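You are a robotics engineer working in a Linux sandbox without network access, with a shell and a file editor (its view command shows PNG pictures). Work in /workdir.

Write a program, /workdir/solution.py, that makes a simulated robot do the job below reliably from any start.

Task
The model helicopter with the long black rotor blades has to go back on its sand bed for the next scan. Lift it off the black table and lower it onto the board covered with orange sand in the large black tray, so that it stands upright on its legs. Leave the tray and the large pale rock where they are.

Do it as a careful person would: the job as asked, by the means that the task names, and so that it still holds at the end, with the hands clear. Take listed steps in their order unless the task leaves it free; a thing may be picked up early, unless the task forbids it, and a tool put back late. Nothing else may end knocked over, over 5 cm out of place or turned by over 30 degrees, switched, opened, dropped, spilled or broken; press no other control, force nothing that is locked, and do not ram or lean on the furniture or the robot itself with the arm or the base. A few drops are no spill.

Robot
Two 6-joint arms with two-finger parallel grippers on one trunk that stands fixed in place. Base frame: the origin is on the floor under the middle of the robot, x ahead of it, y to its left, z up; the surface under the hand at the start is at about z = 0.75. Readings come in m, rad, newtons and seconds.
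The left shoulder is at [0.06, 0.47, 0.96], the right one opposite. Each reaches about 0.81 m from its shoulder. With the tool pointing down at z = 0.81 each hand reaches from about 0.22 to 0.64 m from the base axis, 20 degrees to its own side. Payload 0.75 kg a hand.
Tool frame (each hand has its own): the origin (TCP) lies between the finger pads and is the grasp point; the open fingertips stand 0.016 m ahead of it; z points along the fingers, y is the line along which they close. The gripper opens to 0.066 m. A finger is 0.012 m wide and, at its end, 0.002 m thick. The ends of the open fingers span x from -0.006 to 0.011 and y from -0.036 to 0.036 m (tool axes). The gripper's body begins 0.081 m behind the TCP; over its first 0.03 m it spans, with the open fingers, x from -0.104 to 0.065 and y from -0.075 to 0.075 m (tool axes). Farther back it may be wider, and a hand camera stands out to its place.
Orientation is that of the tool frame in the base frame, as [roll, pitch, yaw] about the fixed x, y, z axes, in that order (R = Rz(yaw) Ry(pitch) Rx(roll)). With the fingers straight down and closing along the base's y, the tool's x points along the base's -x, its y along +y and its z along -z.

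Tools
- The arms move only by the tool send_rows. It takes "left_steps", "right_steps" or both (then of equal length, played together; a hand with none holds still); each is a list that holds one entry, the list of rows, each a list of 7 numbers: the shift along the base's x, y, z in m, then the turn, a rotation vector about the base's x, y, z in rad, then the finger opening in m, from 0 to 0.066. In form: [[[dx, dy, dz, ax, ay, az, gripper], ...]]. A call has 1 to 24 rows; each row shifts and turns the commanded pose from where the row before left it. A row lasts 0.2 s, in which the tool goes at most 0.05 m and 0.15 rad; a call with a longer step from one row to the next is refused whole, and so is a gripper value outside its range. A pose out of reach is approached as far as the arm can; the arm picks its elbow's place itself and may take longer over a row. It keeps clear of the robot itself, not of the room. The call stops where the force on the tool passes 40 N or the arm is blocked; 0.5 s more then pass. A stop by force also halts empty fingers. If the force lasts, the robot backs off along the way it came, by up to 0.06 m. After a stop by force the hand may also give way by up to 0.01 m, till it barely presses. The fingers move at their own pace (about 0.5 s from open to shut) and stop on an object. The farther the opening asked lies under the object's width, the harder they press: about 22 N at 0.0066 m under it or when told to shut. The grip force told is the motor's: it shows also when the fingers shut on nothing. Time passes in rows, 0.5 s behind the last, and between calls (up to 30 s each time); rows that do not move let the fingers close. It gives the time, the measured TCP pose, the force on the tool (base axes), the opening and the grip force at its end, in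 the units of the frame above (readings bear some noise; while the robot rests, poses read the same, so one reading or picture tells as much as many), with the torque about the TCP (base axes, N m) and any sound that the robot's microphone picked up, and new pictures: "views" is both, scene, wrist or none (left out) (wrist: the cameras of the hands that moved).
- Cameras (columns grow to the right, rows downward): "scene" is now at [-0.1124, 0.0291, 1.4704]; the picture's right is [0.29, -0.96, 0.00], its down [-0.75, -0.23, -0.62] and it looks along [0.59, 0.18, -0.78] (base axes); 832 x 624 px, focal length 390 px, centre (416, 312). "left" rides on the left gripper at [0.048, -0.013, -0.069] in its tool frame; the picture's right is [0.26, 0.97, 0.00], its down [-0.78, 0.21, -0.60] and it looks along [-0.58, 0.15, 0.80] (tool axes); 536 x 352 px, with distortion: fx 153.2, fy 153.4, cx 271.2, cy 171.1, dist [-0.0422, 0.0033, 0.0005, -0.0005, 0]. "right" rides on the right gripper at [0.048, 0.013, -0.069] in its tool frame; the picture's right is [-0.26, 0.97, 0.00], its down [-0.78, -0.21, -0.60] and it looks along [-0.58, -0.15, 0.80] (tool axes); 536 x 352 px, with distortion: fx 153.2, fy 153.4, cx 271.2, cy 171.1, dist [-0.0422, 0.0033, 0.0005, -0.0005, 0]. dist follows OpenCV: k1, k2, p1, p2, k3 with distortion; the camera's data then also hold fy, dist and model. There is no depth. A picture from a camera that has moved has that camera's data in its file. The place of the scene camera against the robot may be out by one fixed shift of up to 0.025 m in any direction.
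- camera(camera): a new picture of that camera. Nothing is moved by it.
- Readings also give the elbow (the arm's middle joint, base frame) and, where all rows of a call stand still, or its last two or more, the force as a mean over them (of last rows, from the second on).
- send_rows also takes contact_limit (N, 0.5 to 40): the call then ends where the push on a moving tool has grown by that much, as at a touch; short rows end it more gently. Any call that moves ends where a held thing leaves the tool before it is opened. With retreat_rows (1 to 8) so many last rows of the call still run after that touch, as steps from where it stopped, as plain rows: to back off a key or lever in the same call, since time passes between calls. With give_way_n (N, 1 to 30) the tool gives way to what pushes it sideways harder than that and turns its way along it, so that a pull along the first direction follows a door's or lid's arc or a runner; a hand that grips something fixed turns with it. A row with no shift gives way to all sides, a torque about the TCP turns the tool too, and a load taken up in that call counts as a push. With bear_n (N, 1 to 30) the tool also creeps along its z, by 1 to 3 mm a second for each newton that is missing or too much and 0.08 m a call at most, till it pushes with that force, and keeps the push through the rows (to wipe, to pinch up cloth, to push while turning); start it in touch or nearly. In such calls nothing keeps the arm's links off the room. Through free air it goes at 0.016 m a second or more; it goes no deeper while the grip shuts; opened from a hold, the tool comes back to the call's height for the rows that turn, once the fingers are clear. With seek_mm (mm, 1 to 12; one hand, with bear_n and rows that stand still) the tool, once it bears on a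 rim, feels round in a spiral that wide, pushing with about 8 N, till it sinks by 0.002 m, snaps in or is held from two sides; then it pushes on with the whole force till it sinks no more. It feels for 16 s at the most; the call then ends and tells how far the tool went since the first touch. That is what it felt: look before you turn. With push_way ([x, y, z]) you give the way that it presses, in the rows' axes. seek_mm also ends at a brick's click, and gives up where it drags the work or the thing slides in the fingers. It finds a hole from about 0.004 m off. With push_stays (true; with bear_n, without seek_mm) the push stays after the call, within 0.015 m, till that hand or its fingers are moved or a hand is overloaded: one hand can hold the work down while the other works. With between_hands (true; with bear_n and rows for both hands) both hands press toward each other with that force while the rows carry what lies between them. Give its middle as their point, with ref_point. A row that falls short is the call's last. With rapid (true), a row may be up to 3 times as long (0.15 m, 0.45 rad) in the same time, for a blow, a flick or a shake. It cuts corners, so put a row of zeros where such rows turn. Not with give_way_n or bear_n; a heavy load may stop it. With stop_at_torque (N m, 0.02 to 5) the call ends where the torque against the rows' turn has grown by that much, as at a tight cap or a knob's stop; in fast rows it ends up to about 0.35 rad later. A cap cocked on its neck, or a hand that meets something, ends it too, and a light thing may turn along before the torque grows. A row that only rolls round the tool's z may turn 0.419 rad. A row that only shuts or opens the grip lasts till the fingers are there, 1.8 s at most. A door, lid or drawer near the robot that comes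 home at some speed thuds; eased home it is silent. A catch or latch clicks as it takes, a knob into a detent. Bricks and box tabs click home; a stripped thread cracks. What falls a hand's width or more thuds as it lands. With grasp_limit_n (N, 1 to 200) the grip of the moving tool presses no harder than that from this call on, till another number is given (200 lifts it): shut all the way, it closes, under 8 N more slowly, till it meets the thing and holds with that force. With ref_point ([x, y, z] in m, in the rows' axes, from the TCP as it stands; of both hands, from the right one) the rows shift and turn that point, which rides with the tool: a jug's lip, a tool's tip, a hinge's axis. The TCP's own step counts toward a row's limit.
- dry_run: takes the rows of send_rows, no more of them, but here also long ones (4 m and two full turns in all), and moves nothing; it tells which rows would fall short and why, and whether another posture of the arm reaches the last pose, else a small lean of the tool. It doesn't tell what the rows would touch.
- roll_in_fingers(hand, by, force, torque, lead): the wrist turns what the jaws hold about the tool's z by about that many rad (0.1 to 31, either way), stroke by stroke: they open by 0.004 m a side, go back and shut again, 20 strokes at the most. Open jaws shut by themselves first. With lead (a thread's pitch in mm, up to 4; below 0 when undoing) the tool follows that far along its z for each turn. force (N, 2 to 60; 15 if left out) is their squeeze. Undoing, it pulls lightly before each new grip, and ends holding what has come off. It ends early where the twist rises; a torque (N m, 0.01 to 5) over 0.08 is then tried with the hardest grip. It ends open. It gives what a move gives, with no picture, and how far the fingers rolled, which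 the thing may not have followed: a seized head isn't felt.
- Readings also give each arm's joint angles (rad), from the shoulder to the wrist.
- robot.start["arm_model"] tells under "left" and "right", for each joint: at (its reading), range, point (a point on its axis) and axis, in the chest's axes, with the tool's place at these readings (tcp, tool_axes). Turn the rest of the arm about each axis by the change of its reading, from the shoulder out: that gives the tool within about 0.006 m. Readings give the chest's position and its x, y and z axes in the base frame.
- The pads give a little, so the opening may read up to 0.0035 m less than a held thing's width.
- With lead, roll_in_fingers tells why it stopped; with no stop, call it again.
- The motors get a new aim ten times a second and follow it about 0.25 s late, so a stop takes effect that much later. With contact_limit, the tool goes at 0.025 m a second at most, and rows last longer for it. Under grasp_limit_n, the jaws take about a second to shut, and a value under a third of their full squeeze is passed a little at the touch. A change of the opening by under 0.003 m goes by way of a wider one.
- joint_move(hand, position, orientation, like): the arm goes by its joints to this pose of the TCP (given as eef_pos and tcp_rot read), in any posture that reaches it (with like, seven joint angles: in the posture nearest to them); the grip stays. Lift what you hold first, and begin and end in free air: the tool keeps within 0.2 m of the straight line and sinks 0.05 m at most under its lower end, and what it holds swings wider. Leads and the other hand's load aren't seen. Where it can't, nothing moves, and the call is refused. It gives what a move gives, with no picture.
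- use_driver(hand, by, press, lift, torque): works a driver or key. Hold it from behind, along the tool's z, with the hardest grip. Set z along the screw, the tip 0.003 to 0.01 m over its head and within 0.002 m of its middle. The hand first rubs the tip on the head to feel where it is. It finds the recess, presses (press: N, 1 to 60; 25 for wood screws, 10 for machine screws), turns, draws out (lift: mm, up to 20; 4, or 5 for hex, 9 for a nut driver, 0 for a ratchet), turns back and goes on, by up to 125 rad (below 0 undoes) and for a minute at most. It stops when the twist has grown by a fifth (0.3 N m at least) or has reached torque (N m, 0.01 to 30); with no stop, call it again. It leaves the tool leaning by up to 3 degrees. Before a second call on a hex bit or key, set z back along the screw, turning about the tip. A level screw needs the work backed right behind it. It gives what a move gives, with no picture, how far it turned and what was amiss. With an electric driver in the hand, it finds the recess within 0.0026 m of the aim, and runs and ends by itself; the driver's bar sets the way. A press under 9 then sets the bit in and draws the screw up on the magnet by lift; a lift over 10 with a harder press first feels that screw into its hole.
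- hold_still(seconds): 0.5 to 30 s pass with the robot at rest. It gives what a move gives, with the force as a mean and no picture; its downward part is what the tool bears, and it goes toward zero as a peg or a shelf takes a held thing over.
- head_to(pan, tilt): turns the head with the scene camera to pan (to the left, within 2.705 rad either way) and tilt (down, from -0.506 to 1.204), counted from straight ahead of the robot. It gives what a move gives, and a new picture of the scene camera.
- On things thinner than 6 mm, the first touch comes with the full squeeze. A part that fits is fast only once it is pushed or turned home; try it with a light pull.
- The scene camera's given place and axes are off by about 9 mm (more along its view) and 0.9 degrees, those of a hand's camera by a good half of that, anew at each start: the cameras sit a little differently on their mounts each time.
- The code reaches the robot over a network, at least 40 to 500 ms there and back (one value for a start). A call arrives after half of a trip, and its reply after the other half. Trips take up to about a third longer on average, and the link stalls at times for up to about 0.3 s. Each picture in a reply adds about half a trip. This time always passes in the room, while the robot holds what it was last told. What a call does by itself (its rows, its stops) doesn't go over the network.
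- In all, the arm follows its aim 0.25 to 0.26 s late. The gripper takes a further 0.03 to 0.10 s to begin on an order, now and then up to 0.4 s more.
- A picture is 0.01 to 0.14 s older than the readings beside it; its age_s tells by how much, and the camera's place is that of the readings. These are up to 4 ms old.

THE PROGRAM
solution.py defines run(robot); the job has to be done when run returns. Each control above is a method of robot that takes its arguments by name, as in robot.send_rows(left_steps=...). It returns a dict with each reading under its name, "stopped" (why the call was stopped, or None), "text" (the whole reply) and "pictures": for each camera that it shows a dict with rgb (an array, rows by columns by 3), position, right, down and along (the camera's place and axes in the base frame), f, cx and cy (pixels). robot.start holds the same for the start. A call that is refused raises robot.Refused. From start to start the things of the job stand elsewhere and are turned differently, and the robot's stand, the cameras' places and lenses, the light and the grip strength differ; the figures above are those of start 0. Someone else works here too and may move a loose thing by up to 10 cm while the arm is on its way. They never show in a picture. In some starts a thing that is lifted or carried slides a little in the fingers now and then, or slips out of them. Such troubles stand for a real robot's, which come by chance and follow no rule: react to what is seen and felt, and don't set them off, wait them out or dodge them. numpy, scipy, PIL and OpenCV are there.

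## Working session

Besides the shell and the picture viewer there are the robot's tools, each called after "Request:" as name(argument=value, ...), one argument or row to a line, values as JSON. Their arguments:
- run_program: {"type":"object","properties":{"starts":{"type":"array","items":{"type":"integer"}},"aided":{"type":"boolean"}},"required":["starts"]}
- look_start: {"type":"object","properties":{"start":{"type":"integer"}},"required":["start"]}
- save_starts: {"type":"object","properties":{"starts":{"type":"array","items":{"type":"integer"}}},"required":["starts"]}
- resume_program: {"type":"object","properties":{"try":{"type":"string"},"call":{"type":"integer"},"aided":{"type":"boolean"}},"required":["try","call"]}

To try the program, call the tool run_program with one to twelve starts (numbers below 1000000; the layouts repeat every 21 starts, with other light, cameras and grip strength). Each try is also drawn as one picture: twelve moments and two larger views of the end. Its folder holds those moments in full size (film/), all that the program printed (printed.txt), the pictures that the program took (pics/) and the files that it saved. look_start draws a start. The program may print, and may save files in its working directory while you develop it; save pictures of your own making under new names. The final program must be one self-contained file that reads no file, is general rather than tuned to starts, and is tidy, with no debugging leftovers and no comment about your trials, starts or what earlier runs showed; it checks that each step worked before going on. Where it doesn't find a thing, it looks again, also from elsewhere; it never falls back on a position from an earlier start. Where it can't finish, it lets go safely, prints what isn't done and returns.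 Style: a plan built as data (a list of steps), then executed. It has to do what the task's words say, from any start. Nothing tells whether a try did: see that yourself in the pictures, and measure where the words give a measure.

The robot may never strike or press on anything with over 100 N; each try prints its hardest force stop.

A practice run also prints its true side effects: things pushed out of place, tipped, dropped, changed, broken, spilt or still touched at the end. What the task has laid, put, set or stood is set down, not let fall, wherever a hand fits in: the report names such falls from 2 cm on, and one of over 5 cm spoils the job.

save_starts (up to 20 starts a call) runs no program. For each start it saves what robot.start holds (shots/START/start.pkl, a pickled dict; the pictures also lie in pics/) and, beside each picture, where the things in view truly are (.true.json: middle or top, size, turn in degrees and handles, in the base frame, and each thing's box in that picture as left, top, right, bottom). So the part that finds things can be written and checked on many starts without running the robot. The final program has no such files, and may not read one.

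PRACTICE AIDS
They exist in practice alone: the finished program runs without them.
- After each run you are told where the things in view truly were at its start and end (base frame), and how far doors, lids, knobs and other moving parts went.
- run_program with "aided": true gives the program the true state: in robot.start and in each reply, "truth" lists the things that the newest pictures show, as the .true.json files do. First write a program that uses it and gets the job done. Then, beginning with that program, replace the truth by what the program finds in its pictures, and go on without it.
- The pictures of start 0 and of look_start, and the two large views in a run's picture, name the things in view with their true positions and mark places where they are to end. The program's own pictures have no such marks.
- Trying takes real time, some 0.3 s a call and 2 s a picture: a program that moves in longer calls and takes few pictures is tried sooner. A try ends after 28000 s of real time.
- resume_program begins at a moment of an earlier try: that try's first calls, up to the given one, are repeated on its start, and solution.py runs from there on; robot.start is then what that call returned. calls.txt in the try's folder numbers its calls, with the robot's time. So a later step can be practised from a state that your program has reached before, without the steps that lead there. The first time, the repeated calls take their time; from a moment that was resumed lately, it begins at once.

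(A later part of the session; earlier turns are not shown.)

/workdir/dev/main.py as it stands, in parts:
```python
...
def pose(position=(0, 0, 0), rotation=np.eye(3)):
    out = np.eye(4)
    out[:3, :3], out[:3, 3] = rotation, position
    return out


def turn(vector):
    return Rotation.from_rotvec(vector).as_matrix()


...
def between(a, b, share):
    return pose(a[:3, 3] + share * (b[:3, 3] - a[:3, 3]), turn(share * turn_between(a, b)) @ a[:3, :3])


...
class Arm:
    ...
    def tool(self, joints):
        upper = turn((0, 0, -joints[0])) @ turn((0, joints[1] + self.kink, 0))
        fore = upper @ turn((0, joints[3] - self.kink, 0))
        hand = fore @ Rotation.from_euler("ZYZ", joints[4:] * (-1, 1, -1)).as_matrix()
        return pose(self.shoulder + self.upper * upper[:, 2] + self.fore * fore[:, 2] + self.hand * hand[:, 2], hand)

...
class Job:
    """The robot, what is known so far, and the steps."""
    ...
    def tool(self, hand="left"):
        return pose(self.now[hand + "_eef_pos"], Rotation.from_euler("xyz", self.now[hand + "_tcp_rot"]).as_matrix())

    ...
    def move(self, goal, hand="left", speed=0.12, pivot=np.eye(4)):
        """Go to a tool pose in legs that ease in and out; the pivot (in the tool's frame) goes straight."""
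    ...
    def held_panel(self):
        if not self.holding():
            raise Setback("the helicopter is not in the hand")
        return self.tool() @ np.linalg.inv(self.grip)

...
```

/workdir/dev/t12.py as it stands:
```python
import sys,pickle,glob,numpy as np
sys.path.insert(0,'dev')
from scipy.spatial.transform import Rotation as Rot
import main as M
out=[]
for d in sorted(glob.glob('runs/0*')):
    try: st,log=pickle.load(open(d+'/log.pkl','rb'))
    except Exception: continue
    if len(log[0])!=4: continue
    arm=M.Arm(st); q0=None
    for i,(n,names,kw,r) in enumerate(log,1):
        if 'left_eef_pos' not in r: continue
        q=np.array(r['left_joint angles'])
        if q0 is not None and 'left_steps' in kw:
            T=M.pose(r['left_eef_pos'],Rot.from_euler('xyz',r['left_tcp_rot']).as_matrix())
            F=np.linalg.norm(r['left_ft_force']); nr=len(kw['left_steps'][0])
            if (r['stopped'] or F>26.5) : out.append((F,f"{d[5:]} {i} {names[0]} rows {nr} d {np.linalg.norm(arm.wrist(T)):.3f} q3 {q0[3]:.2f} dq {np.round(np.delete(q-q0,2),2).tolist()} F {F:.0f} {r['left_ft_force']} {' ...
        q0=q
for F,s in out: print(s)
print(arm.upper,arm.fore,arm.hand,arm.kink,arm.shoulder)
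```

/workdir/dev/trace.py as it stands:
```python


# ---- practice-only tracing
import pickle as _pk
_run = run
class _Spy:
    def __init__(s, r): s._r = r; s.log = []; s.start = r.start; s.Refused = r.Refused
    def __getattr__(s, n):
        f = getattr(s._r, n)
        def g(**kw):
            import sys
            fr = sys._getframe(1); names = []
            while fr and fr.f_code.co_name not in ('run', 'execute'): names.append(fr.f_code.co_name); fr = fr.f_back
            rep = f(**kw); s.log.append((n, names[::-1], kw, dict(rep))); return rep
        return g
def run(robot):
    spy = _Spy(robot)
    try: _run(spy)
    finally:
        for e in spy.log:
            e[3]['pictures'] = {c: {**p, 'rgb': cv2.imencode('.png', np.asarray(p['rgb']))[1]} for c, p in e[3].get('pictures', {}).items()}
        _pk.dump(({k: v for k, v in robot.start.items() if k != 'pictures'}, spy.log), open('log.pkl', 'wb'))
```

View /workdir/pics/m.png

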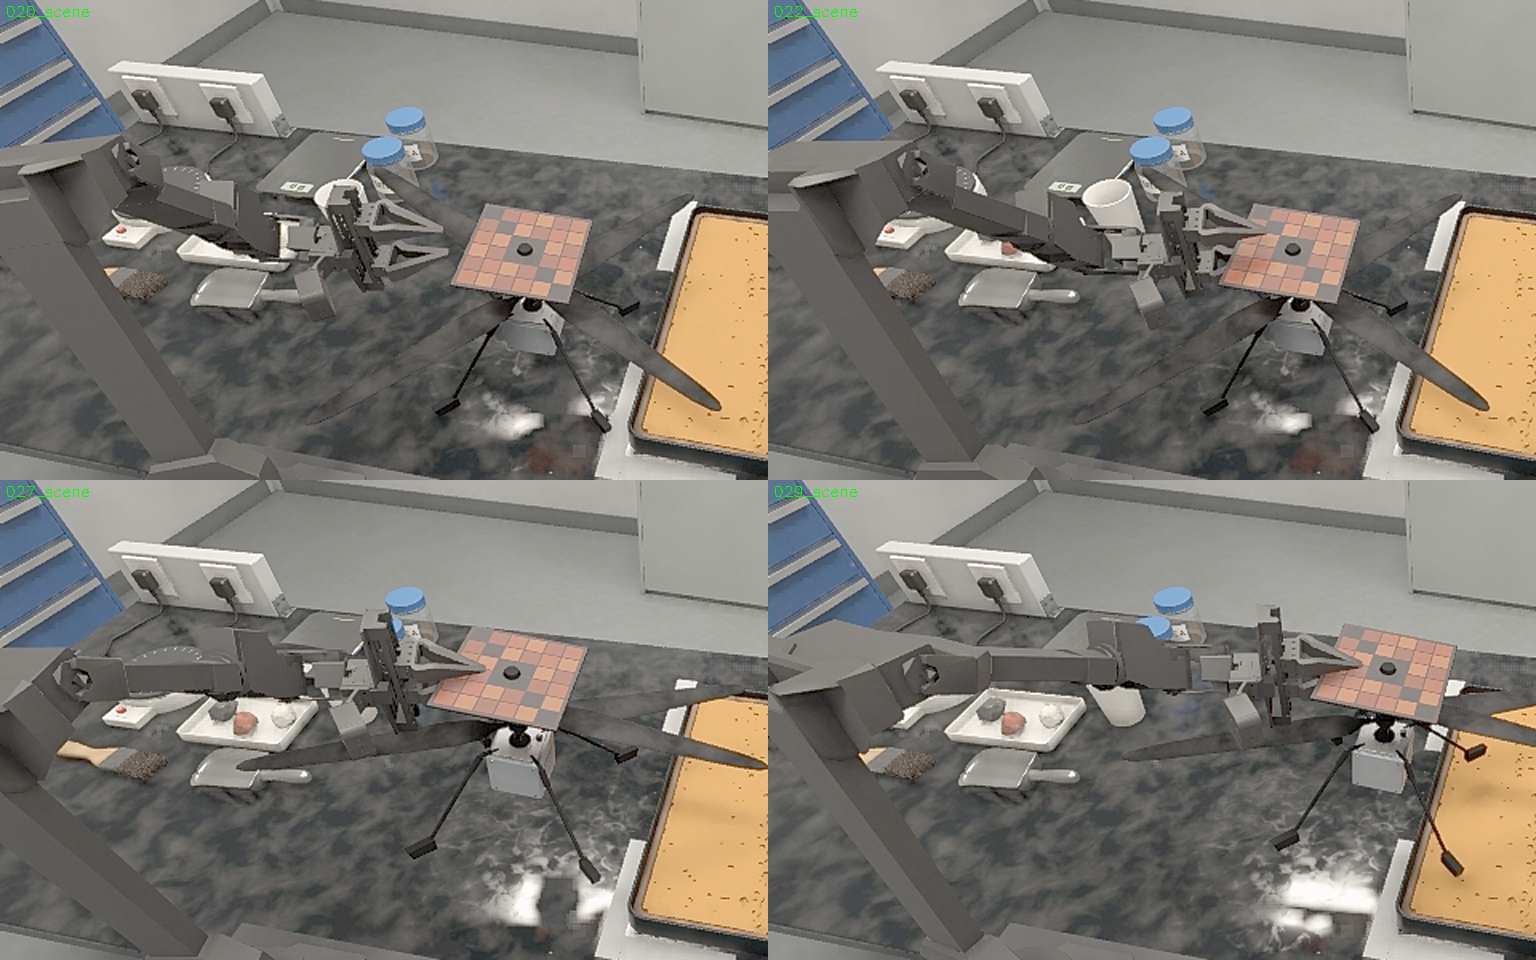

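Request:
run_program(
  starts=[105,212,319,426,533,640,747,854],
  aided=true,
)

```text
start 105: the program ran to its end; ended at 88 s after 50 calls; force stops 0; side effects: none; picture: runs/010_start105/film.png
truly, at the start (base frame, m): model helicopter middle [0.38, 0.312, 0.869], turned -132.0 degrees; sandy wooden board top [0.557, -0.094, 0.767], turned -91.0 degrees; upper rotor middle [0.382, 0.301, 0.927], turned to 0.0 degrees (shut 0.0, open 360.0); lower rotor middle [0.381, 0.306, 0.897], turned to -0.0 degrees (shut 0.0, open 360.0); tape strip middle [0.279, 0.025, 0.75], turned -90.0 degrees; lens flap middle [0.299, -0.341, 0.9], turned to 170.0 degrees (shut 0.0, open 170.0); tape strip middle [0.363, 0.117, 0.75], turned 0.0 degrees; wooden board middle [0.557, -0.094, 0.768], turned -91.0 degrees; black tray middle [0.557, -0.094, 0.772], turned -91.0 degrees; zoom ring middle [0.308, -0.39, 0.8], turned to 0.0 degrees (shut 0.0, open 70.0); shutter button middle [0.35, -0.425, 0.839], slid to -0.0 (shut 0.0, open 0.002); battery lid middle [0.383, -0.43, 0.827], turned to -0.0 degrees (shut 0.0, open 110.0); battery lid latch middle [0.404, -0.419, 0.806], slid to 0.0 (shut 0.0, open 0.014); camera middle [0.326, -0.412, 0.804], turned -170.0 degrees; camera power switch middle [0.358, -0.46, 0.843], slid to 0.0 (shut 0.0, open 0.01); mode dial middle [0.28, -0.462, 0.844], turned to 0.0 degrees (shut 0.0, open 120.0)
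truly, at the end (base frame, m): model helicopter middle [0.546, -0.099, 0.893], turned -91.0 degrees; sandy wooden board top [0.557, -0.094, 0.767], turned -91.0 degrees; lens flap middle [0.299, -0.341, 0.9], turned to 170.0 degrees (shut 0.0, open 170.0); mode dial middle [0.28, -0.462, 0.844], turned to 0.0 degrees (shut 0.0, open 120.0); camera power switch middle [0.358, -0.46, 0.843], slid to 0.0 (shut 0.0, open 0.01); shutter button middle [0.35, -0.425, 0.839], slid to -0.0 (shut 0.0, open 0.002); battery lid middle [0.383, -0.43, 0.827], turned to -0.0 degrees (shut 0.0, open 110.0); camera middle [0.326, -0.412, 0.804], turned -170.0 degrees; zoom ring middle [0.308, -0.39, 0.8], turned to 0.0 degrees (shut 0.0, open 70.0); battery lid latch middle [0.404, -0.419, 0.806], slid to 0.0 (shut 0.0, open 0.014)
truly, parts that move: upper rotor turns from 0 (shut) to 360 (open) degrees: 0 at the start, 0 to 0.9 on the way, 0.9 at the end; lower rotor turns from 0 (shut) to 360 (open) degrees: -0 at the start, -0.9 to -0 on the way, -0.8 at the end; lens flap turns from 0 (shut) to 170 (open) degrees: 170 at the start, 170 to 170 on the way, 170 at the end; zoom ring turns from 0 (shut) to 70 (open) degrees: 0 at the start, 0 to 0 on the way, 0 at the end; shutter button slides from 0 (shut) to 2 (open) mm: -0 at the start, -0 to -0 on the way, -0 at the end; battery lid turns from 0 (shut) to 110 (open) degrees: -0 at the start, -0 to -0 on the way, -0 at the end; battery lid latch slides from 0 (shut) to 14 (open) mm: 0 at the start, 0 to 0 on the way, 0 at the end; camera power switch slides from 0 (shut) to 10 (open) mm: 0 at the start, 0 to 0 on the way, 0 at the end
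Done: it stands with its feet 39 mm inside the sand's edge, leaning by 1.4 degrees.

start 212: the program ran to its end; ended at 100 s after 51 calls; force stops 0; side effects: none; picture: runs/010_start212/film.png
truly, at the start (base frame, m): model helicopter middle [0.489, 0.311, 0.869], turned -89.0 degrees; sandy wooden board top [0.607, -0.094, 0.767], turned -91.0 degrees; upper rotor middle [0.498, 0.304, 0.927], turned to 0.0 degrees (shut 0.0, open 360.0); lower rotor middle [0.494, 0.307, 0.897], turned to -0.0 degrees (shut 0.0, open 360.0); tape strip middle [0.33, 0.024, 0.75], turned -90.0 degrees; tape strip middle [0.413, 0.117, 0.75], turned 0.0 degrees; lens flap middle [0.349, -0.341, 0.9], turned to 170.0 degrees (shut 0.0, open 170.0); zoom ring middle [0.358, -0.39, 0.8], turned to 0.0 degrees (shut 0.0, open 70.0); wooden board middle [0.607, -0.094, 0.768], turned -91.0 degrees; black tray middle [0.607, -0.094, 0.772], turned -91.0 degrees
truly, at the end (base frame, m): model helicopter middle [0.602, -0.085, 0.893], turned -88.0 degrees; sandy wooden board top [0.607, -0.094, 0.767], turned -91.0 degrees; mode dial middle [0.33, -0.462, 0.844], turned to 0.0 degrees (shut 0.0, open 120.0); lens flap middle [0.349, -0.341, 0.9], turned to 170.0 degrees (shut 0.0, open 170.0); camera power switch middle [0.408, -0.461, 0.843], slid to 0.0 (shut 0.0, open 0.01); shutter button middle [0.4, -0.425, 0.839], slid to -0.0 (shut 0.0, open 0.002); battery lid middle [0.432, -0.43, 0.827], turned to -0.0 degrees (shut 0.0, open 110.0); camera middle [0.376, -0.412, 0.804], turned -170.0 degrees; zoom ring middle [0.358, -0.39, 0.8], turned to 0.0 degrees (shut 0.0, open 70.0)
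truly, parts that move: upper rotor turns from 0 (shut) to 360 (open) degrees: 0 at the start, -0.3 to 0 on the way, -0.1 at the end; lower rotor turns from 0 (shut) to 360 (open) degrees: -0 at the start, -0 to 0.3 on the way, 0.1 at the end; lens flap turns from 0 (shut) to 170 (open) degrees: 170 at the start, 170 to 170 on the way, 170 at the end; zoom ring turns from 0 (shut) to 70 (open) degrees: 0 at the start, 0 to 0 on the way, 0 at the end; mode dial turns from 0 (shut) to 120 (open) degrees: 0 at the start, 0 to 0 on the way, 0 at the end; shutter button slides from 0 (shut) to 2 (open) mm: -0 at the start, -0 to -0 on the way, -0 at the end; camera power switch slides from 0 (shut) to 10 (open) mm: 0 at the start, 0 to 0 on the way, 0 at the end; battery lid turns from 0 (shut) to 110 (open) degrees: -0 at the start, -0 to -0 on the way, -0 at the end
Done: it stands with its feet 22 mm inside the sand's edge, leaning by 0.8 degrees.

start 319: the program ran to its end; ended at 112 s after 54 calls; force stops 0; side effects: none; picture: runs/010_start319/film.png
truly, at the start (base frame, m): model helicopter middle [0.533, 0.289, 0.869], turned -32.0 degrees; sandy wooden board top [0.557, -0.144, 0.767], turned -91.0 degrees; upper rotor middle [0.543, 0.292, 0.927], turned to 0.0 degrees (shut 0.0, open 360.0); lower rotor middle [0.539, 0.291, 0.897], turned to -0.0 degrees (shut 0.0, open 360.0); tape strip middle [0.279, -0.026, 0.75], turned -90.0 degrees; tape strip middle [0.363, 0.067, 0.75], turned 0.0 degrees; lens flap middle [0.299, -0.391, 0.9], turned to 170.0 degrees (shut 0.0, open 170.0); wooden board middle [0.557, -0.144, 0.768], turned -91.0 degrees; black tray middle [0.557, -0.144, 0.772], turned -91.0 degrees
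truly, at the end (base frame, m): model helicopter middle [0.541, -0.135, 0.892], turned -88.0 degrees; lens flap middle [0.299, -0.391, 0.9], turned to 170.0 degrees (shut 0.0, open 170.0); mode dial middle [0.28, -0.512, 0.844], turned to 0.0 degrees (shut 0.0, open 120.0); camera power switch middle [0.357, -0.511, 0.843], slid to 0.0 (shut 0.0, open 0.01); shutter button middle [0.35, -0.475, 0.839], slid to -0.0 (shut 0.0, open 0.002); battery lid middle [0.382, -0.48, 0.827], turned to -0.0 degrees (shut 0.0, open 110.0); camera middle [0.326, -0.462, 0.804], turned -170.0 degrees; zoom ring middle [0.308, -0.44, 0.8], turned to 0.0 degrees (shut 0.0, open 70.0)
truly, parts that move: upper rotor turns from 0 (shut) to 360 (open) degrees: 0 at the start, -1.2 to 0.5 on the way, -0.8 at the end; lower rotor turns from 0 (shut) to 360 (open) degrees: -0 at the start, -0.5 to 1.2 on the way, 0.6 at the end; lens flap turns from 0 (shut) to 170 (open) degrees: 170 at the start, 170 to 170 on the way, 170 at the end; shutter button slides from 0 (shut) to 2 (open) mm: -0 at the start, -0 to -0 on the way, -0 at the end; zoom ring turns from 0 (shut) to 70 (open) degrees: 0 at the start, 0 to 0 on the way, 0 at the end; mode dial turns from 0 (shut) to 120 (open) degrees: 0 at the start, 0 to 0 on the way, 0 at the end; camera power switch slides from 0 (shut) to 10 (open) mm: 0 at the start, 0 to 0 on the way, 0 at the end; battery lid turns from 0 (shut) to 110 (open) degrees: -0 at the start, -0 to -0 on the way, -0 at the end
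Done: it stands with its feet 24 mm inside the sand's edge, leaning by 0.4 degrees.

start 426: the program ran to its end; ended at 104 s after 56 calls; force stops 0; side effects: none; picture: runs/010_start426/film.png
truly, at the start (base frame, m): model helicopter middle [0.534, 0.371, 0.869], turned -68.0 degrees; sandy wooden board top [0.557, -0.094, 0.767], turned -91.0 degrees; upper rotor middle [0.544, 0.368, 0.927], turned to 0.0 degrees (shut 0.0, open 360.0); lower rotor middle [0.54, 0.369, 0.897], turned to -0.0 degrees (shut 0.0, open 360.0); lens flap middle [0.299, -0.341, 0.9], turned to 170.0 degrees (shut 0.0, open 170.0); tape strip middle [0.279, 0.025, 0.75], turned -90.0 degrees; wooden board middle [0.557, -0.094, 0.768], turned -91.0 degrees; black tray middle [0.557, -0.094, 0.772], turned -91.0 degrees; tape strip middle [0.363, 0.117, 0.75], turned 0.0 degrees; zoom ring middle [0.308, -0.39, 0.8], turned to 0.0 degrees (shut 0.0, open 70.0); shutter button middle [0.35, -0.425, 0.839], slid to -0.0 (shut 0.0, open 0.002); battery lid middle [0.383, -0.43, 0.827], turned to -0.0 degrees (shut 0.0, open 110.0); battery lid latch middle [0.404, -0.419, 0.806], slid to 0.0 (shut 0.0, open 0.014); camera middle [0.326, -0.412, 0.804], turned -170.0 degrees; camera power switch middle [0.358, -0.46, 0.843], slid to 0.0 (shut 0.0, open 0.01); mode dial middle [0.28, -0.462, 0.844], turned to 0.0 degrees (shut 0.0, open 120.0)
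truly, at the end (base frame, m): model helicopter middle [0.565, -0.086, 0.893], turned -90.0 degrees; sandy wooden board top [0.557, -0.094, 0.767], turned -91.0 degrees; lens flap middle [0.299, -0.341, 0.9], turned to 170.0 degrees (shut 0.0, open 170.0); mode dial middle [0.28, -0.462, 0.844], turned to 0.0 degrees (shut 0.0, open 120.0); camera power switch middle [0.358, -0.46, 0.843], slid to 0.0 (shut 0.0, open 0.01); shutter button middle [0.35, -0.425, 0.839], slid to -0.0 (shut 0.0, open 0.002); battery lid middle [0.383, -0.43, 0.827], turned to -0.0 degrees (shut 0.0, open 110.0); camera middle [0.326, -0.412, 0.804], turned -170.0 degrees; zoom ring middle [0.308, -0.39, 0.8], turned to 0.0 degrees (shut 0.0, open 70.0)
truly, parts that move: upper rotor turns from 0 (shut) to 360 (open) degrees: 0 at the start, -0.7 to 0 on the way, -0.5 at the end; lower rotor turns from 0 (shut) to 360 (open) degrees: -0 at the start, -0 to 0.7 on the way, 0.5 at the end; lens flap turns from 0 (shut) to 170 (open) degrees: 170 at the start, 170 to 170 on the way, 170 at the end; zoom ring turns from 0 (shut) to 70 (open) degrees: 0 at the start, 0 to 0 on the way, 0 at the end; shutter button slides from 0 (shut) to 2 (open) mm: -0 at the start, -0 to -0 on the way, -0 at the end; battery lid turns from 0 (shut) to 110 (open) degrees: -0 at the start, -0 to -0 on the way, -0 at the end; battery lid latch slides from 0 (shut) to 14 (open) mm: 0 at the start, 0 to 0 on the way, 0 at the end; camera power switch slides from 0 (shut) to 10 (open) mm: 0 at the start, 0 to 0 on the way, 0 at the end
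Done: it stands with its feet 31 mm inside the sand's edge, leaning by 0.7 degrees.

start 533: the program ran to its end; ended at 94 s after 49 calls; force stops 0; side effects: none; picture: runs/010_start533/film.png
truly, at the start (base frame, m): model helicopter middle [0.407, 0.321, 0.869], turned 122.0 degrees; sandy wooden board top [0.557, -0.094, 0.767], turned -91.0 degrees; upper rotor middle [0.396, 0.322, 0.927], turned to 0.0 degrees (shut 0.0, open 360.0); lower rotor middle [0.401, 0.322, 0.897], turned to -0.0 degrees (shut 0.0, open 360.0); lens flap middle [0.299, -0.341, 0.9], turned to 170.0 degrees (shut 0.0, open 170.0); tape strip middle [0.279, 0.025, 0.75], turned -90.0 degrees; wooden board middle [0.557, -0.094, 0.768], turned -91.0 degrees; tape strip middle [0.363, 0.117, 0.75], turned 0.0 degrees; black tray middle [0.557, -0.094, 0.772], turned -91.0 degrees; zoom ring middle [0.308, -0.39, 0.8], turned to 0.0 degrees (shut 0.0, open 70.0); shutter button middle [0.35, -0.425, 0.839], slid to -0.0 (shut 0.0, open 0.002); battery lid middle [0.383, -0.43, 0.827], turned to -0.0 degrees (shut 0.0, open 110.0); battery lid latch middle [0.404, -0.419, 0.806], slid to 0.0 (shut 0.0, open 0.014); camera middle [0.326, -0.412, 0.804], turned -170.0 degrees; camera power switch middle [0.358, -0.46, 0.843], slid to 0.0 (shut 0.0, open 0.01); mode dial middle [0.28, -0.462, 0.844], turned to 0.0 degrees (shut 0.0, open 120.0)
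truly, at the end (base frame, m): model helicopter middle [0.558, -0.083, 0.893], turned 86.0 degrees; sandy wooden board top [0.557, -0.094, 0.767], turned -91.0 degrees; lens flap middle [0.299, -0.341, 0.9], turned to 170.0 degrees (shut 0.0, open 170.0); mode dial middle [0.28, -0.462, 0.844], turned to 0.0 degrees (shut 0.0, open 120.0); camera power switch middle [0.358, -0.46, 0.843], slid to 0.0 (shut 0.0, open 0.01); shutter button middle [0.35, -0.425, 0.839], slid to -0.0 (shut 0.0, open 0.002); battery lid middle [0.383, -0.43, 0.827], turned to -0.0 degrees (shut 0.0, open 110.0); camera middle [0.326, -0.412, 0.804], turned -170.0 degrees; zoom ring middle [0.308, -0.39, 0.8], turned to 0.0 degrees (shut 0.0, open 70.0)
truly, parts that move: upper rotor turns from 0 (shut) to 360 (open) degrees: 0 at the start, 0 to 2.3 on the way, 2.3 at the end; lower rotor turns from 0 (shut) to 360 (open) degrees: -0 at the start, -1.8 to -0 on the way, -1.8 at the end; lens flap turns from 0 (shut) to 170 (open) degrees: 170 at the start, 170 to 170 on the way, 170 at the end; zoom ring turns from 0 (shut) to 70 (open) degrees: 0 at the start, 0 to 0 on the way, 0 at the end; shutter button slides from 0 (shut) to 2 (open) mm: -0 at the start, -0 to -0 on the way, -0 at the end; battery lid turns from 0 (shut) to 110 (open) degrees: -0 at the start, -0 to -0 on the way, -0 at the end; battery lid latch slides from 0 (shut) to 14 (open) mm: 0 at the start, 0 to 0 on the way, 0 at the end; camera power switch slides from 0 (shut) to 10 (open) mm: 0 at the start, 0 to 0 on the way, 0 at the end
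Done: it stands with its feet 20 mm inside the sand's edge, leaning by 0.6 degrees.

start 640: the program ran to its end; ended at 86 s after 51 calls; force stops 0; side effects: none; picture: runs/010_start640/film.png
truly, at the start (base frame, m): model helicopter middle [0.432, 0.373, 0.869], turned -84.0 degrees; sandy wooden board top [0.557, -0.044, 0.767], turned -91.0 degrees; upper rotor middle [0.441, 0.367, 0.927], turned to 0.0 degrees (shut 0.0, open 360.0); lower rotor middle [0.438, 0.369, 0.897], turned to -0.0 degrees (shut 0.0, open 360.0); camera power switch middle [0.358, -0.41, 0.843], slid to 0.0 (shut 0.0, open 0.01); shutter button middle [0.35, -0.375, 0.839], slid to -0.0 (shut 0.0, open 0.002); battery lid middle [0.383, -0.38, 0.827], turned to -0.0 degrees (shut 0.0, open 110.0); mode dial middle [0.28, -0.412, 0.844], turned to 0.0 degrees (shut 0.0, open 120.0); lens flap middle [0.299, -0.291, 0.9], turned to 170.0 degrees (shut 0.0, open 170.0); battery lid latch middle [0.404, -0.369, 0.806], slid to 0.0 (shut 0.0, open 0.014); camera middle [0.326, -0.362, 0.804], turned -170.0 degrees; zoom ring middle [0.308, -0.34, 0.8], turned to 0.0 degrees (shut 0.0, open 70.0); tape strip middle [0.363, 0.167, 0.75], turned 0.0 degrees; tape strip middle [0.279, 0.075, 0.75], turned -90.0 degrees; large rock middle [0.7, -0.373, 0.783], turned -90.0 degrees
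truly, at the end (base frame, m): model helicopter middle [0.551, -0.043, 0.892], turned -87.0 degrees; sandy wooden board top [0.557, -0.044, 0.767], turned -91.0 degrees; mode dial middle [0.28, -0.412, 0.844], turned to 0.0 degrees (shut 0.0, open 120.0); camera power switch middle [0.358, -0.41, 0.843], slid to 0.0 (shut 0.0, open 0.01); lens flap middle [0.299, -0.291, 0.9], turned to 170.0 degrees (shut 0.0, open 170.0); shutter button middle [0.35, -0.375, 0.839], slid to -0.0 (shut 0.0, open 0.002); battery lid middle [0.383, -0.38, 0.827], turned to -0.0 degrees (shut 0.0, open 110.0); camera middle [0.326, -0.362, 0.804], turned -170.0 degrees; zoom ring middle [0.308, -0.34, 0.8], turned to 0.0 degrees (shut 0.0, open 70.0)
truly, parts that move: upper rotor turns from 0 (shut) to 360 (open) degrees: 0 at the start, 0 to 1.1 on the way, 1.1 at the end; lower rotor turns from 0 (shut) to 360 (open) degrees: -0 at the start, -1.1 to -0 on the way, -1 at the end; camera power switch slides from 0 (shut) to 10 (open) mm: 0 at the start, 0 to 0 on the way, 0 at the end; shutter button slides from 0 (shut) to 2 (open) mm: -0 at the start, -0 to -0 on the way, -0 at the end; battery lid turns from 0 (shut) to 110 (open) degrees: -0 at the start, -0 to -0 on the way, -0 at the end; mode dial turns from 0 (shut) to 120 (open) degrees: 0 at the start, 0 to 0 on the way, 0 at the end; lens flap turns from 0 (shut) to 170 (open) degrees: 170 at the start, 170 to 170 on the way, 170 at the end; battery lid latch slides from 0 (shut) to 14 (open) mm: 0 at the start, 0 to 0 on the way, 0 at the end
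Done: it stands with its feet 31 mm inside the sand's edge, leaning by 1.2 degrees.

start 747: the program ran to its end; ended at 83 s after 49 calls; force stops 0; side effects: none; picture: runs/010_start747/film.png
truly, at the start (base frame, m): model helicopter middle [0.473, 0.303, 0.869], turned -179.0 degrees; sandy wooden board top [0.507, -0.094, 0.767], turned -91.0 degrees; upper rotor middle [0.466, 0.294, 0.927], turned to 0.0 degrees (shut 0.0, open 360.0); lower rotor middle [0.469, 0.298, 0.897], turned to -0.0 degrees (shut 0.0, open 360.0); lens flap middle [0.249, -0.341, 0.9], turned to 170.0 degrees (shut 0.0, open 170.0); tape strip middle [0.23, 0.024, 0.75], turned -90.0 degrees; tape strip middle [0.313, 0.117, 0.75], turned 0.0 degrees; wooden board middle [0.507, -0.094, 0.768], turned -91.0 degrees; black tray middle [0.507, -0.094, 0.772], turned -91.0 degrees; zoom ring middle [0.258, -0.39, 0.8], turned to 0.0 degrees (shut 0.0, open 70.0); shutter button middle [0.3, -0.425, 0.839], slid to -0.0 (shut 0.0, open 0.002); battery lid middle [0.332, -0.43, 0.827], turned to -0.0 degrees (shut 0.0, open 110.0); battery lid latch middle [0.354, -0.419, 0.806], slid to 0.0 (shut 0.0, open 0.014); camera middle [0.276, -0.412, 0.804], turned -170.0 degrees; camera power switch middle [0.308, -0.461, 0.843], slid to 0.0 (shut 0.0, open 0.01); mode dial middle [0.23, -0.462, 0.844], turned to 0.0 degrees (shut 0.0, open 120.0)
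truly, at the end (base frame, m): model helicopter middle [0.511, -0.093, 0.893], turned 179.0 degrees; sandy wooden board top [0.507, -0.094, 0.767], turned -91.0 degrees; lens flap middle [0.249, -0.341, 0.9], turned to 170.0 degrees (shut 0.0, open 170.0); camera power switch middle [0.308, -0.461, 0.843], slid to 0.0 (shut 0.0, open 0.01); mode dial middle [0.23, -0.462, 0.844], turned to 0.0 degrees (shut 0.0, open 120.0); shutter button middle [0.3, -0.425, 0.839], slid to -0.0 (shut 0.0, open 0.002); battery lid middle [0.332, -0.43, 0.827], turned to -0.0 degrees (shut 0.0, open 110.0); camera middle [0.276, -0.412, 0.804], turned -170.0 degrees; battery lid latch middle [0.354, -0.419, 0.806], slid to 0.0 (shut 0.0, open 0.014); zoom ring middle [0.258, -0.39, 0.8], turned to 0.0 degrees (shut 0.0, open 70.0)
truly, parts that move: upper rotor turns from 0 (shut) to 360 (open) degrees: 0 at the start, -3.6 to 0 on the way, -3.2 at the end; lower rotor turns from 0 (shut) to 360 (open) degrees: -0 at the start, -0 to 3.6 on the way, 3.2 at the end; lens flap turns from 0 (shut) to 170 (open) degrees: 170 at the start, 170 to 170 on the way, 170 at the end; zoom ring turns from 0 (shut) to 70 (open) degrees: 0 at the start, 0 to 0 on the way, 0 at the end; shutter button slides from 0 (shut) to 2 (open) mm: -0 at the start, -0 to -0 on the way, -0 at the end; battery lid turns from 0 (shut) to 110 (open) degrees: -0 at the start, -0 to -0 on the way, -0 at the end; battery lid latch slides from 0 (shut) to 14 (open) mm: 0 at the start, 0 to 0 on the way, 0 at the end; camera power switch slides from 0 (shut) to 10 (open) mm: 0 at the start, 0 to 0 on the way, 0 at the end
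Done: it stands with its feet 36 mm inside the sand's edge, leaning by 1.6 degrees.

start 854: the program ran to its end; ended at 103 s after 50 calls; force stops 0; side effects: none; picture: runs/010_start854/film.png
truly, at the start (base frame, m): model helicopter middle [0.403, 0.291, 0.869], turned -19.0 degrees; sandy wooden board top [0.557, -0.094, 0.767], turned -91.0 degrees; upper rotor middle [0.412, 0.297, 0.927], turned to 0.0 degrees (shut 0.0, open 360.0); lower rotor middle [0.409, 0.295, 0.897], turned to -0.0 degrees (shut 0.0, open 360.0); tape strip middle [0.279, 0.025, 0.75], turned -90.0 degrees; lens flap middle [0.299, -0.341, 0.9], turned to 170.0 degrees (shut 0.0, open 170.0); tape strip middle [0.363, 0.117, 0.75], turned 0.0 degrees; wooden board middle [0.557, -0.094, 0.768], turned -91.0 degrees; black tray middle [0.557, -0.094, 0.772], turned -91.0 degrees; zoom ring middle [0.308, -0.39, 0.8], turned to 0.0 degrees (shut 0.0, open 70.0); shutter button middle [0.35, -0.425, 0.839], slid to -0.0 (shut 0.0, open 0.002); battery lid middle [0.383, -0.43, 0.827], turned to -0.0 degrees (shut 0.0, open 110.0); battery lid latch middle [0.404, -0.419, 0.806], slid to 0.0 (shut 0.0, open 0.014); camera middle [0.326, -0.412, 0.804], turned -170.0 degrees; camera power switch middle [0.358, -0.46, 0.843], slid to 0.0 (shut 0.0, open 0.01); mode dial middle [0.28, -0.462, 0.844], turned to 0.0 degrees (shut 0.0, open 120.0)
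truly, at the end (base frame, m): model helicopter middle [0.574, -0.096, 0.893], turned 0.0 degrees; sandy wooden board top [0.557, -0.094, 0.767], turned -91.0 degrees; lens flap middle [0.299, -0.341, 0.9], turned to 170.0 degrees (shut 0.0, open 170.0); mode dial middle [0.28, -0.462, 0.844], turned to 0.0 degrees (shut 0.0, open 120.0); camera power switch middle [0.358, -0.46, 0.843], slid to 0.0 (shut 0.0, open 0.01); shutter button middle [0.35, -0.425, 0.839], slid to -0.0 (shut 0.0, open 0.002); battery lid middle [0.383, -0.43, 0.827], turned to -0.0 degrees (shut 0.0, open 110.0); camera middle [0.326, -0.412, 0.804], turned -170.0 degrees; zoom ring middle [0.308, -0.39, 0.8], turned to 0.0 degrees (shut 0.0, open 70.0)
truly, parts that move: upper rotor turns from 0 (shut) to 360 (open) degrees: 0 at the start, -0.1 to 0.2 on the way, 0 at the end; lower rotor turns from 0 (shut) to 360 (open) degrees: -0 at the start, -0.2 to 0.1 on the way, -0.1 at the end; lens flap turns from 0 (shut) to 170 (open) degrees: 170 at the start, 170 to 170 on the way, 170 at the end; zoom ring turns from 0 (shut) to 70 (open) degrees: 0 at the start, 0 to 0 on the way, 0 at the end; shutter button slides from 0 (shut) to 2 (open) mm: -0 at the start, -0 to -0 on the way, -0 at the end; battery lid turns from 0 (shut) to 110 (open) degrees: -0 at the start, -0 to -0 on the way, -0 at the end; battery lid latch slides from 0 (shut) to 14 (open) mm: 0 at the start, 0 to 0 on the way, 0 at the end; camera power switch slides from 0 (shut) to 10 (open) mm: 0 at the start, 0 to 0 on the way, 0 at the end
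Done: it stands with its feet 38 mm inside the sand's edge, leaning by 0.2 degrees.
```

```bash
cd /workdir && cat > dev/slide.py <<'E'
import sys,pickle,glob; sys.path.insert(0,'dev')
from main import *
for d in sorted(sum([glob.glob('runs/'+p+'*') for p in sys.argv[1:]],[])):
    st,log=pickle.load(open(d+'/log.pkl','rb')); T=None; o=[]; g0=None; gf=0; fm=0; low=9
    for i,(n,names,kw,r) in enumerate(log,1):
        if 'left_eef_pos' in r:
            T=pose(r['left_eef_pos'],Rotation.from_euler('xyz',r['left_tcp_rot']).as_matrix()); gf=max(gf,r['left_grip_force']); fm=max(fm,np.linalg.norm(r['left_ft_force']))
        h=[t for t in r.get('truth',[]) if t['name']=='model helicopter']
        if n=='camera' and h and names[0] in('pinch','lift','carry','aim','check_landing'):
            h=h[0]; P=pose(h['centre'],turn((0,0,np.radians(h['yaw'])))); g=np.linalg.inv(T)@P
            if g0 is None: g0=g; continue
            if names[0]=='carry': low=min(low,h['foot_top_z'][0])
            o.append('%.0f,%.0f,%.0f y%.0f t%d'%(*(1e3*(g[:3,3]-g0[:3,3])),np.degrees(Rotation.from_matrix(g[:3,:3]@g0[:3,:3].T).as_rotvec()[1]),h['tilt']))
    print(d[5:],'g%.0f F%.0f low %.3f'%(gf,fm,low),' | '.join(o))
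E
python dev/slide.py 007 008 009 010 | cut -c1-200
```

```text
007_start0 g22 F23 low 0.815 4,3,-2 y-0 t2 | 3,1,3 y0 t4 | 3,3,3 y0 t4 | 3,6,3 y1 t3 | 3,6,3 y1 t3 | 2,6,3 y1 t1 | 1,5,-2 y1 t0
007_start13 g28 F30 low 0.820 -4,-11,1 y-1 t2 | -4,-11,1 y-1 t1 | -4,-11,0 y0 t0 | -4,-11,1 y-0 t1 | -4,-11,1 y-0 t1 | -4,-11,1 y0 t1 | -3,-10,0 y0 t1 | -4,-11,-4 y-0 t0
007_start4 g30 F26 low 0.812 3,7,2 y1 t1 | 3,5,4 y1 t1 | 3,3,5 y1 t2 | 3,-5,7 y2 t2 | 3,-4,7 y2 t2 | 2,-3,6 y2 t1 | 2,-2,5 y1 t0
007_start5 g30 F25 low 0.817 -2,3,-3 y-1 t2 | -2,1,-3 y-0 t2 | -2,2,-5 y-1 t1 | -4,2,-5 y-1 t1 | -4,2,-5 y-1 t1 | -4,2,-5 y-1 t1 | -2,0,-9 y-1 t0
007_start7 g34 F30 low 0.817 2,-13,0 y1 t1 | 0,-12,-1 y0 t0 | -2,-11,-3 y1 t0 | -5,-11,-2 y1 t1 | -5,-11,-2 y1 t1 | -5,-11,-2 y2 t1 | -6,-12,-5 y0 t1 | -16,-26,7 y86 t1 | -16,-28,7 y86 t1 | -15,-28,7 
007_start8 g34 F31 low 0.812 1,-1,0 y-1 t0 | 1,-1,1 y-0 t1 | 1,-2,1 y-1 t1 | 1,-5,1 y-0 t1 | 1,-5,1 y-0 t1 | 1,-4,1 y-1 t1 | 1,-4,-0 y-1 t0
008_start10 g34 F27 low 0.820 -1,3,-2 y-0 t1 | -2,1,-2 y0 t2 | -2,-0,-1 y-0 t2 | -3,-3,-3 y1 t1 | -3,-3,-3 y1 t1 | -3,-2,-2 y0 t1 | 1,-2,-2 y4 t0
008_start11 g34 F25 low 0.818 1,4,-2 y0 t1 | 1,3,-3 y1 t2 | 1,2,-2 y-0 t2 | 1,1,-3 y-0 t1 | 0,1,-2 y-0 t1 | 1,1,-2 y0 t1 | 2,1,-5 y-1 t0
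008_start12 g30 F26 low 0.826 -0,3,-1 y-0 t1 | 0,3,-2 y-0 t1 | -1,2,-1 y0 t1 | -0,2,-1 y-1 t0 | -0,2,-1 y-1 t0 | -1,3,-1 y-1 t0 | -0,1,-5 y-1 t0
008_start14 g34 F27 low 0.814 2,7,-4 y-0 t2 | 2,7,-3 y0 t2 | 2,6,-3 y0 t2 | 2,6,-3 y0 t2 | 2,6,-3 y0 t2 | 2,6,-4 y0 t1 | 2,6,-4 y0 t0
008_start15 g32 F27 low 0.827 -3,3,4 y-3 t0 | -2,3,4 y-3 t1 | -4,3,4 y-3 t1 | -3,3,3 y-3 t0 | -3,3,3 y-3 t0 | -3,3,5 y-3 t1 | -4,4,4 y-3 t1
008_start19 g33 F32 low 0.819 -4,3,-4 y-1 t2 | -3,2,-5 y-1 t3 | 0,3,-3 y2 t1 | -3,6,-6 y2 t1 | -3,6,-6 y2 t1 | 0,0,-7 y-5 t0 | -1,3,-9 y-5 t2 | -1,3,-9 y-6 t1 | -1,3,-10 y-6 t1 | -3,4,-9 y-6 t0 | -3,4
008_start6 g27 F26 low 0.820 -4,4,-3 y-1 t2 | -4,3,-3 y-1 t2 | -4,2,-4 y-1 t2 | -6,1,-4 y-2 t1 | -6,1,-4 y-2 t1 | -6,1,-5 y-2 t1 | -5,2,-4 y-1 t0
008_start9 g26 F29 low 0.826 -2,-0,-2 y-0 t1 | -0,1,-2 y0 t1 | -0,2,-3 y-0 t1 | -5,2,-5 y-2 t0 | -5,2,-4 y-2 t0 | -5,2,-4 y-2 t0 | -5,1,-7 y-2 t0
009_start15 g33 F27 low 0.826 0,-0,0 y0 t0 | 1,1,-0 y-0 t0 | 0,0,-0 y-0 t0 | 1,1,-0 y0 t1 | 1,1,-0 y0 t1 | 1,1,-0 y-0 t1 | 1,1,-2 y-0 t0
009_start17 g34 F22 low 0.825 2,6,-2 y0 t2 | 1,5,-2 y1 t2 | 2,3,-3 y0 t1 | 3,3,-2 y1 t1 | 3,3,-2 y1 t1 | 1,3,-2 y0 t0 | 1,2,-6 y-0 t0
009_start18 g22 F25 low 0.818 -6,11,-1 y-2 t2 | -6,11,-1 y-2 t3 | -9,11,1 y-4 t2 | -11,10,0 y-5 t1 | -11,11,0 y-5 t1 | -11,10,1 y-5 t1 | -8,10,0 y-4 t0
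009_start19 g32 F28 low 0.820 -4,3,-3 y-1 t1 | -3,1,-4 y-1 t2 | -4,2,-5 y-1 t1 | -6,4,-6 y-1 t1 | -6,4,-6 y-1 t1 | -6,4,-7 y-1 t0 | -5,3,-9 y-2 t0
010_start105 g33 F24 low 0.817 3,3,-1 y0 t1 | 2,3,-1 y1 t3 | 1,4,-0 y1 t4 | 2,7,-0 y1 t3 | 2,6,0 y1 t3 | 1,6,0 y2 t1 | -0,7,-2 y1 t1
010_start212 g29 F25 low 0.824 1,3,-4 y-0 t3 | 0,2,-3 y-1 t3 | 1,1,-3 y-1 t2 | 0,3,-2 y-1 t0 | 0,3,-2 y-1 t0 | 1,2,-3 y-1 t1 | 0,-1,-4 y-1 t1
010_start319 g25 F27 low 0.811 2,13,1 y1 t1 | 0,10,3 y0 t2 | 2,8,3 y1 t2 | 2,1,5 y1 t2 | 1,2,5 y1 t2 | 1,2,5 y1 t0 | 1,3,5 y1 t1 | -0,3,2 y0 t0
010_start426 g34 F26 low 0.824 -3,1,-3 y-1 t1 | -3,0,-2 y-2 t1 | -4,-1,-3 y-1 t1 | -6,-2,-4 y-2 t0 | -6,-2,-4 y-2 t0 | -4,-3,-4 y-1 t0 | -5,-1,-4 y-2 t1 | -5,-1,-4 y-2 t0 | -4,-1,-6 y-1 t0
010_start533 g34 F34 low 0.821 -1,12,-2 y1 t1 | -2,12,-2 y0 t2 | -2,12,-2 y0 t1 | -3,11,-2 y0 t1 | -3,12,-2 y0 t1 | -3,11,-2 y1 t1 | -3,11,-2 y1 t1
010_start640 g21 F22 low 0.825 5,2,-0 y2 t2 | 5,1,-0 y3 t2 | 5,0,1 y2 t2 | 6,0,1 y3 t0 | 6,0,1 y3 t0 | 5,-1,1 y3 t0 | 5,-2,-2 y3 t0
010_start747 g24 F26 low 0.824 1,1,-1 y0 t1 | 2,1,-1 y-0 t1 | 1,1,-1 y-0 t1 | -4,1,0 y-4 t1 | -4,1,0 y-4 t1 | -4,1,-0 y-4 t1 | -4,-0,-1 y-5 t0
010_start854 g26 F26 low 0.819 0,4,-3 y0 t2 | 1,5,-3 y1 t2 | 2,5,-3 y-0 t2 | 2,4,-3 y-0 t1 | 1,3,-2 y-0 t1 | 2,3,-3 y0 t1 | 2,3,-4 y0 t0
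```

```bash
cd /workdir && python dev/t12.py | grep "^010\|^009" | awk '{print}' | cut -c1-170 | awk '$0 ~ / F 3[0-9] /' ; cat > dev/inject.py <<'E'


# ---- practice-only fault injection
_carry_to = Job.carry_to
_n = [0]
def _faulty(self, panel, speed):
    _n[0] += 1
    leg = {0.38: 1, 0.41: 2, 0.43: 3, 0.53: 2, 0.47: 1}.get(round([t for t in self.robot.start['truth'] if t['name'] == 'model helicopter'][0]['centre'][0], 2), 2)
    if _n[0] == leg:
        _carry_to(self, between(self.held_panel(), panel, 0.6), speed)
        z = -0.035 * self.tool()[:3, 2]
        self.now = self.robot.send_rows(left_steps=[[[*z, 0, 0, 0, 0.05]] * 2 + [[0, 0, 0, 0, 0, 0, 0.05]] * 2 + [[0, 0, 0, 0, 0, 0, 0.0]] * 2 + [[*(-z), 0, 0, 0, 0.0]] * 2])
        print('injected drop in leg', leg)
        self.move(panel @ self.grip, speed=speed)
    else:
        _carry_to(self, panel, speed)
Job.carry_to = _faulty
E
cat dev/main.py dev/inject.py dev/trace.py > solution.py; python -c "import solution"
```

```text
010_start533 24 carry rows 13 d 0.571 q3 1.54 dq [-0.03, 0.36, -0.66, -0.01, -0.29, -0.23] F 34 [-16.0, 29.8, -3.0] 
010_start533 40 withdraw rows 13 d 0.555 q3 0.93 dq [0.02, -0.05, 0.09, -0.0, 0.03, 0.04] F 32 [14.7, -27.7, -7.1] 
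```

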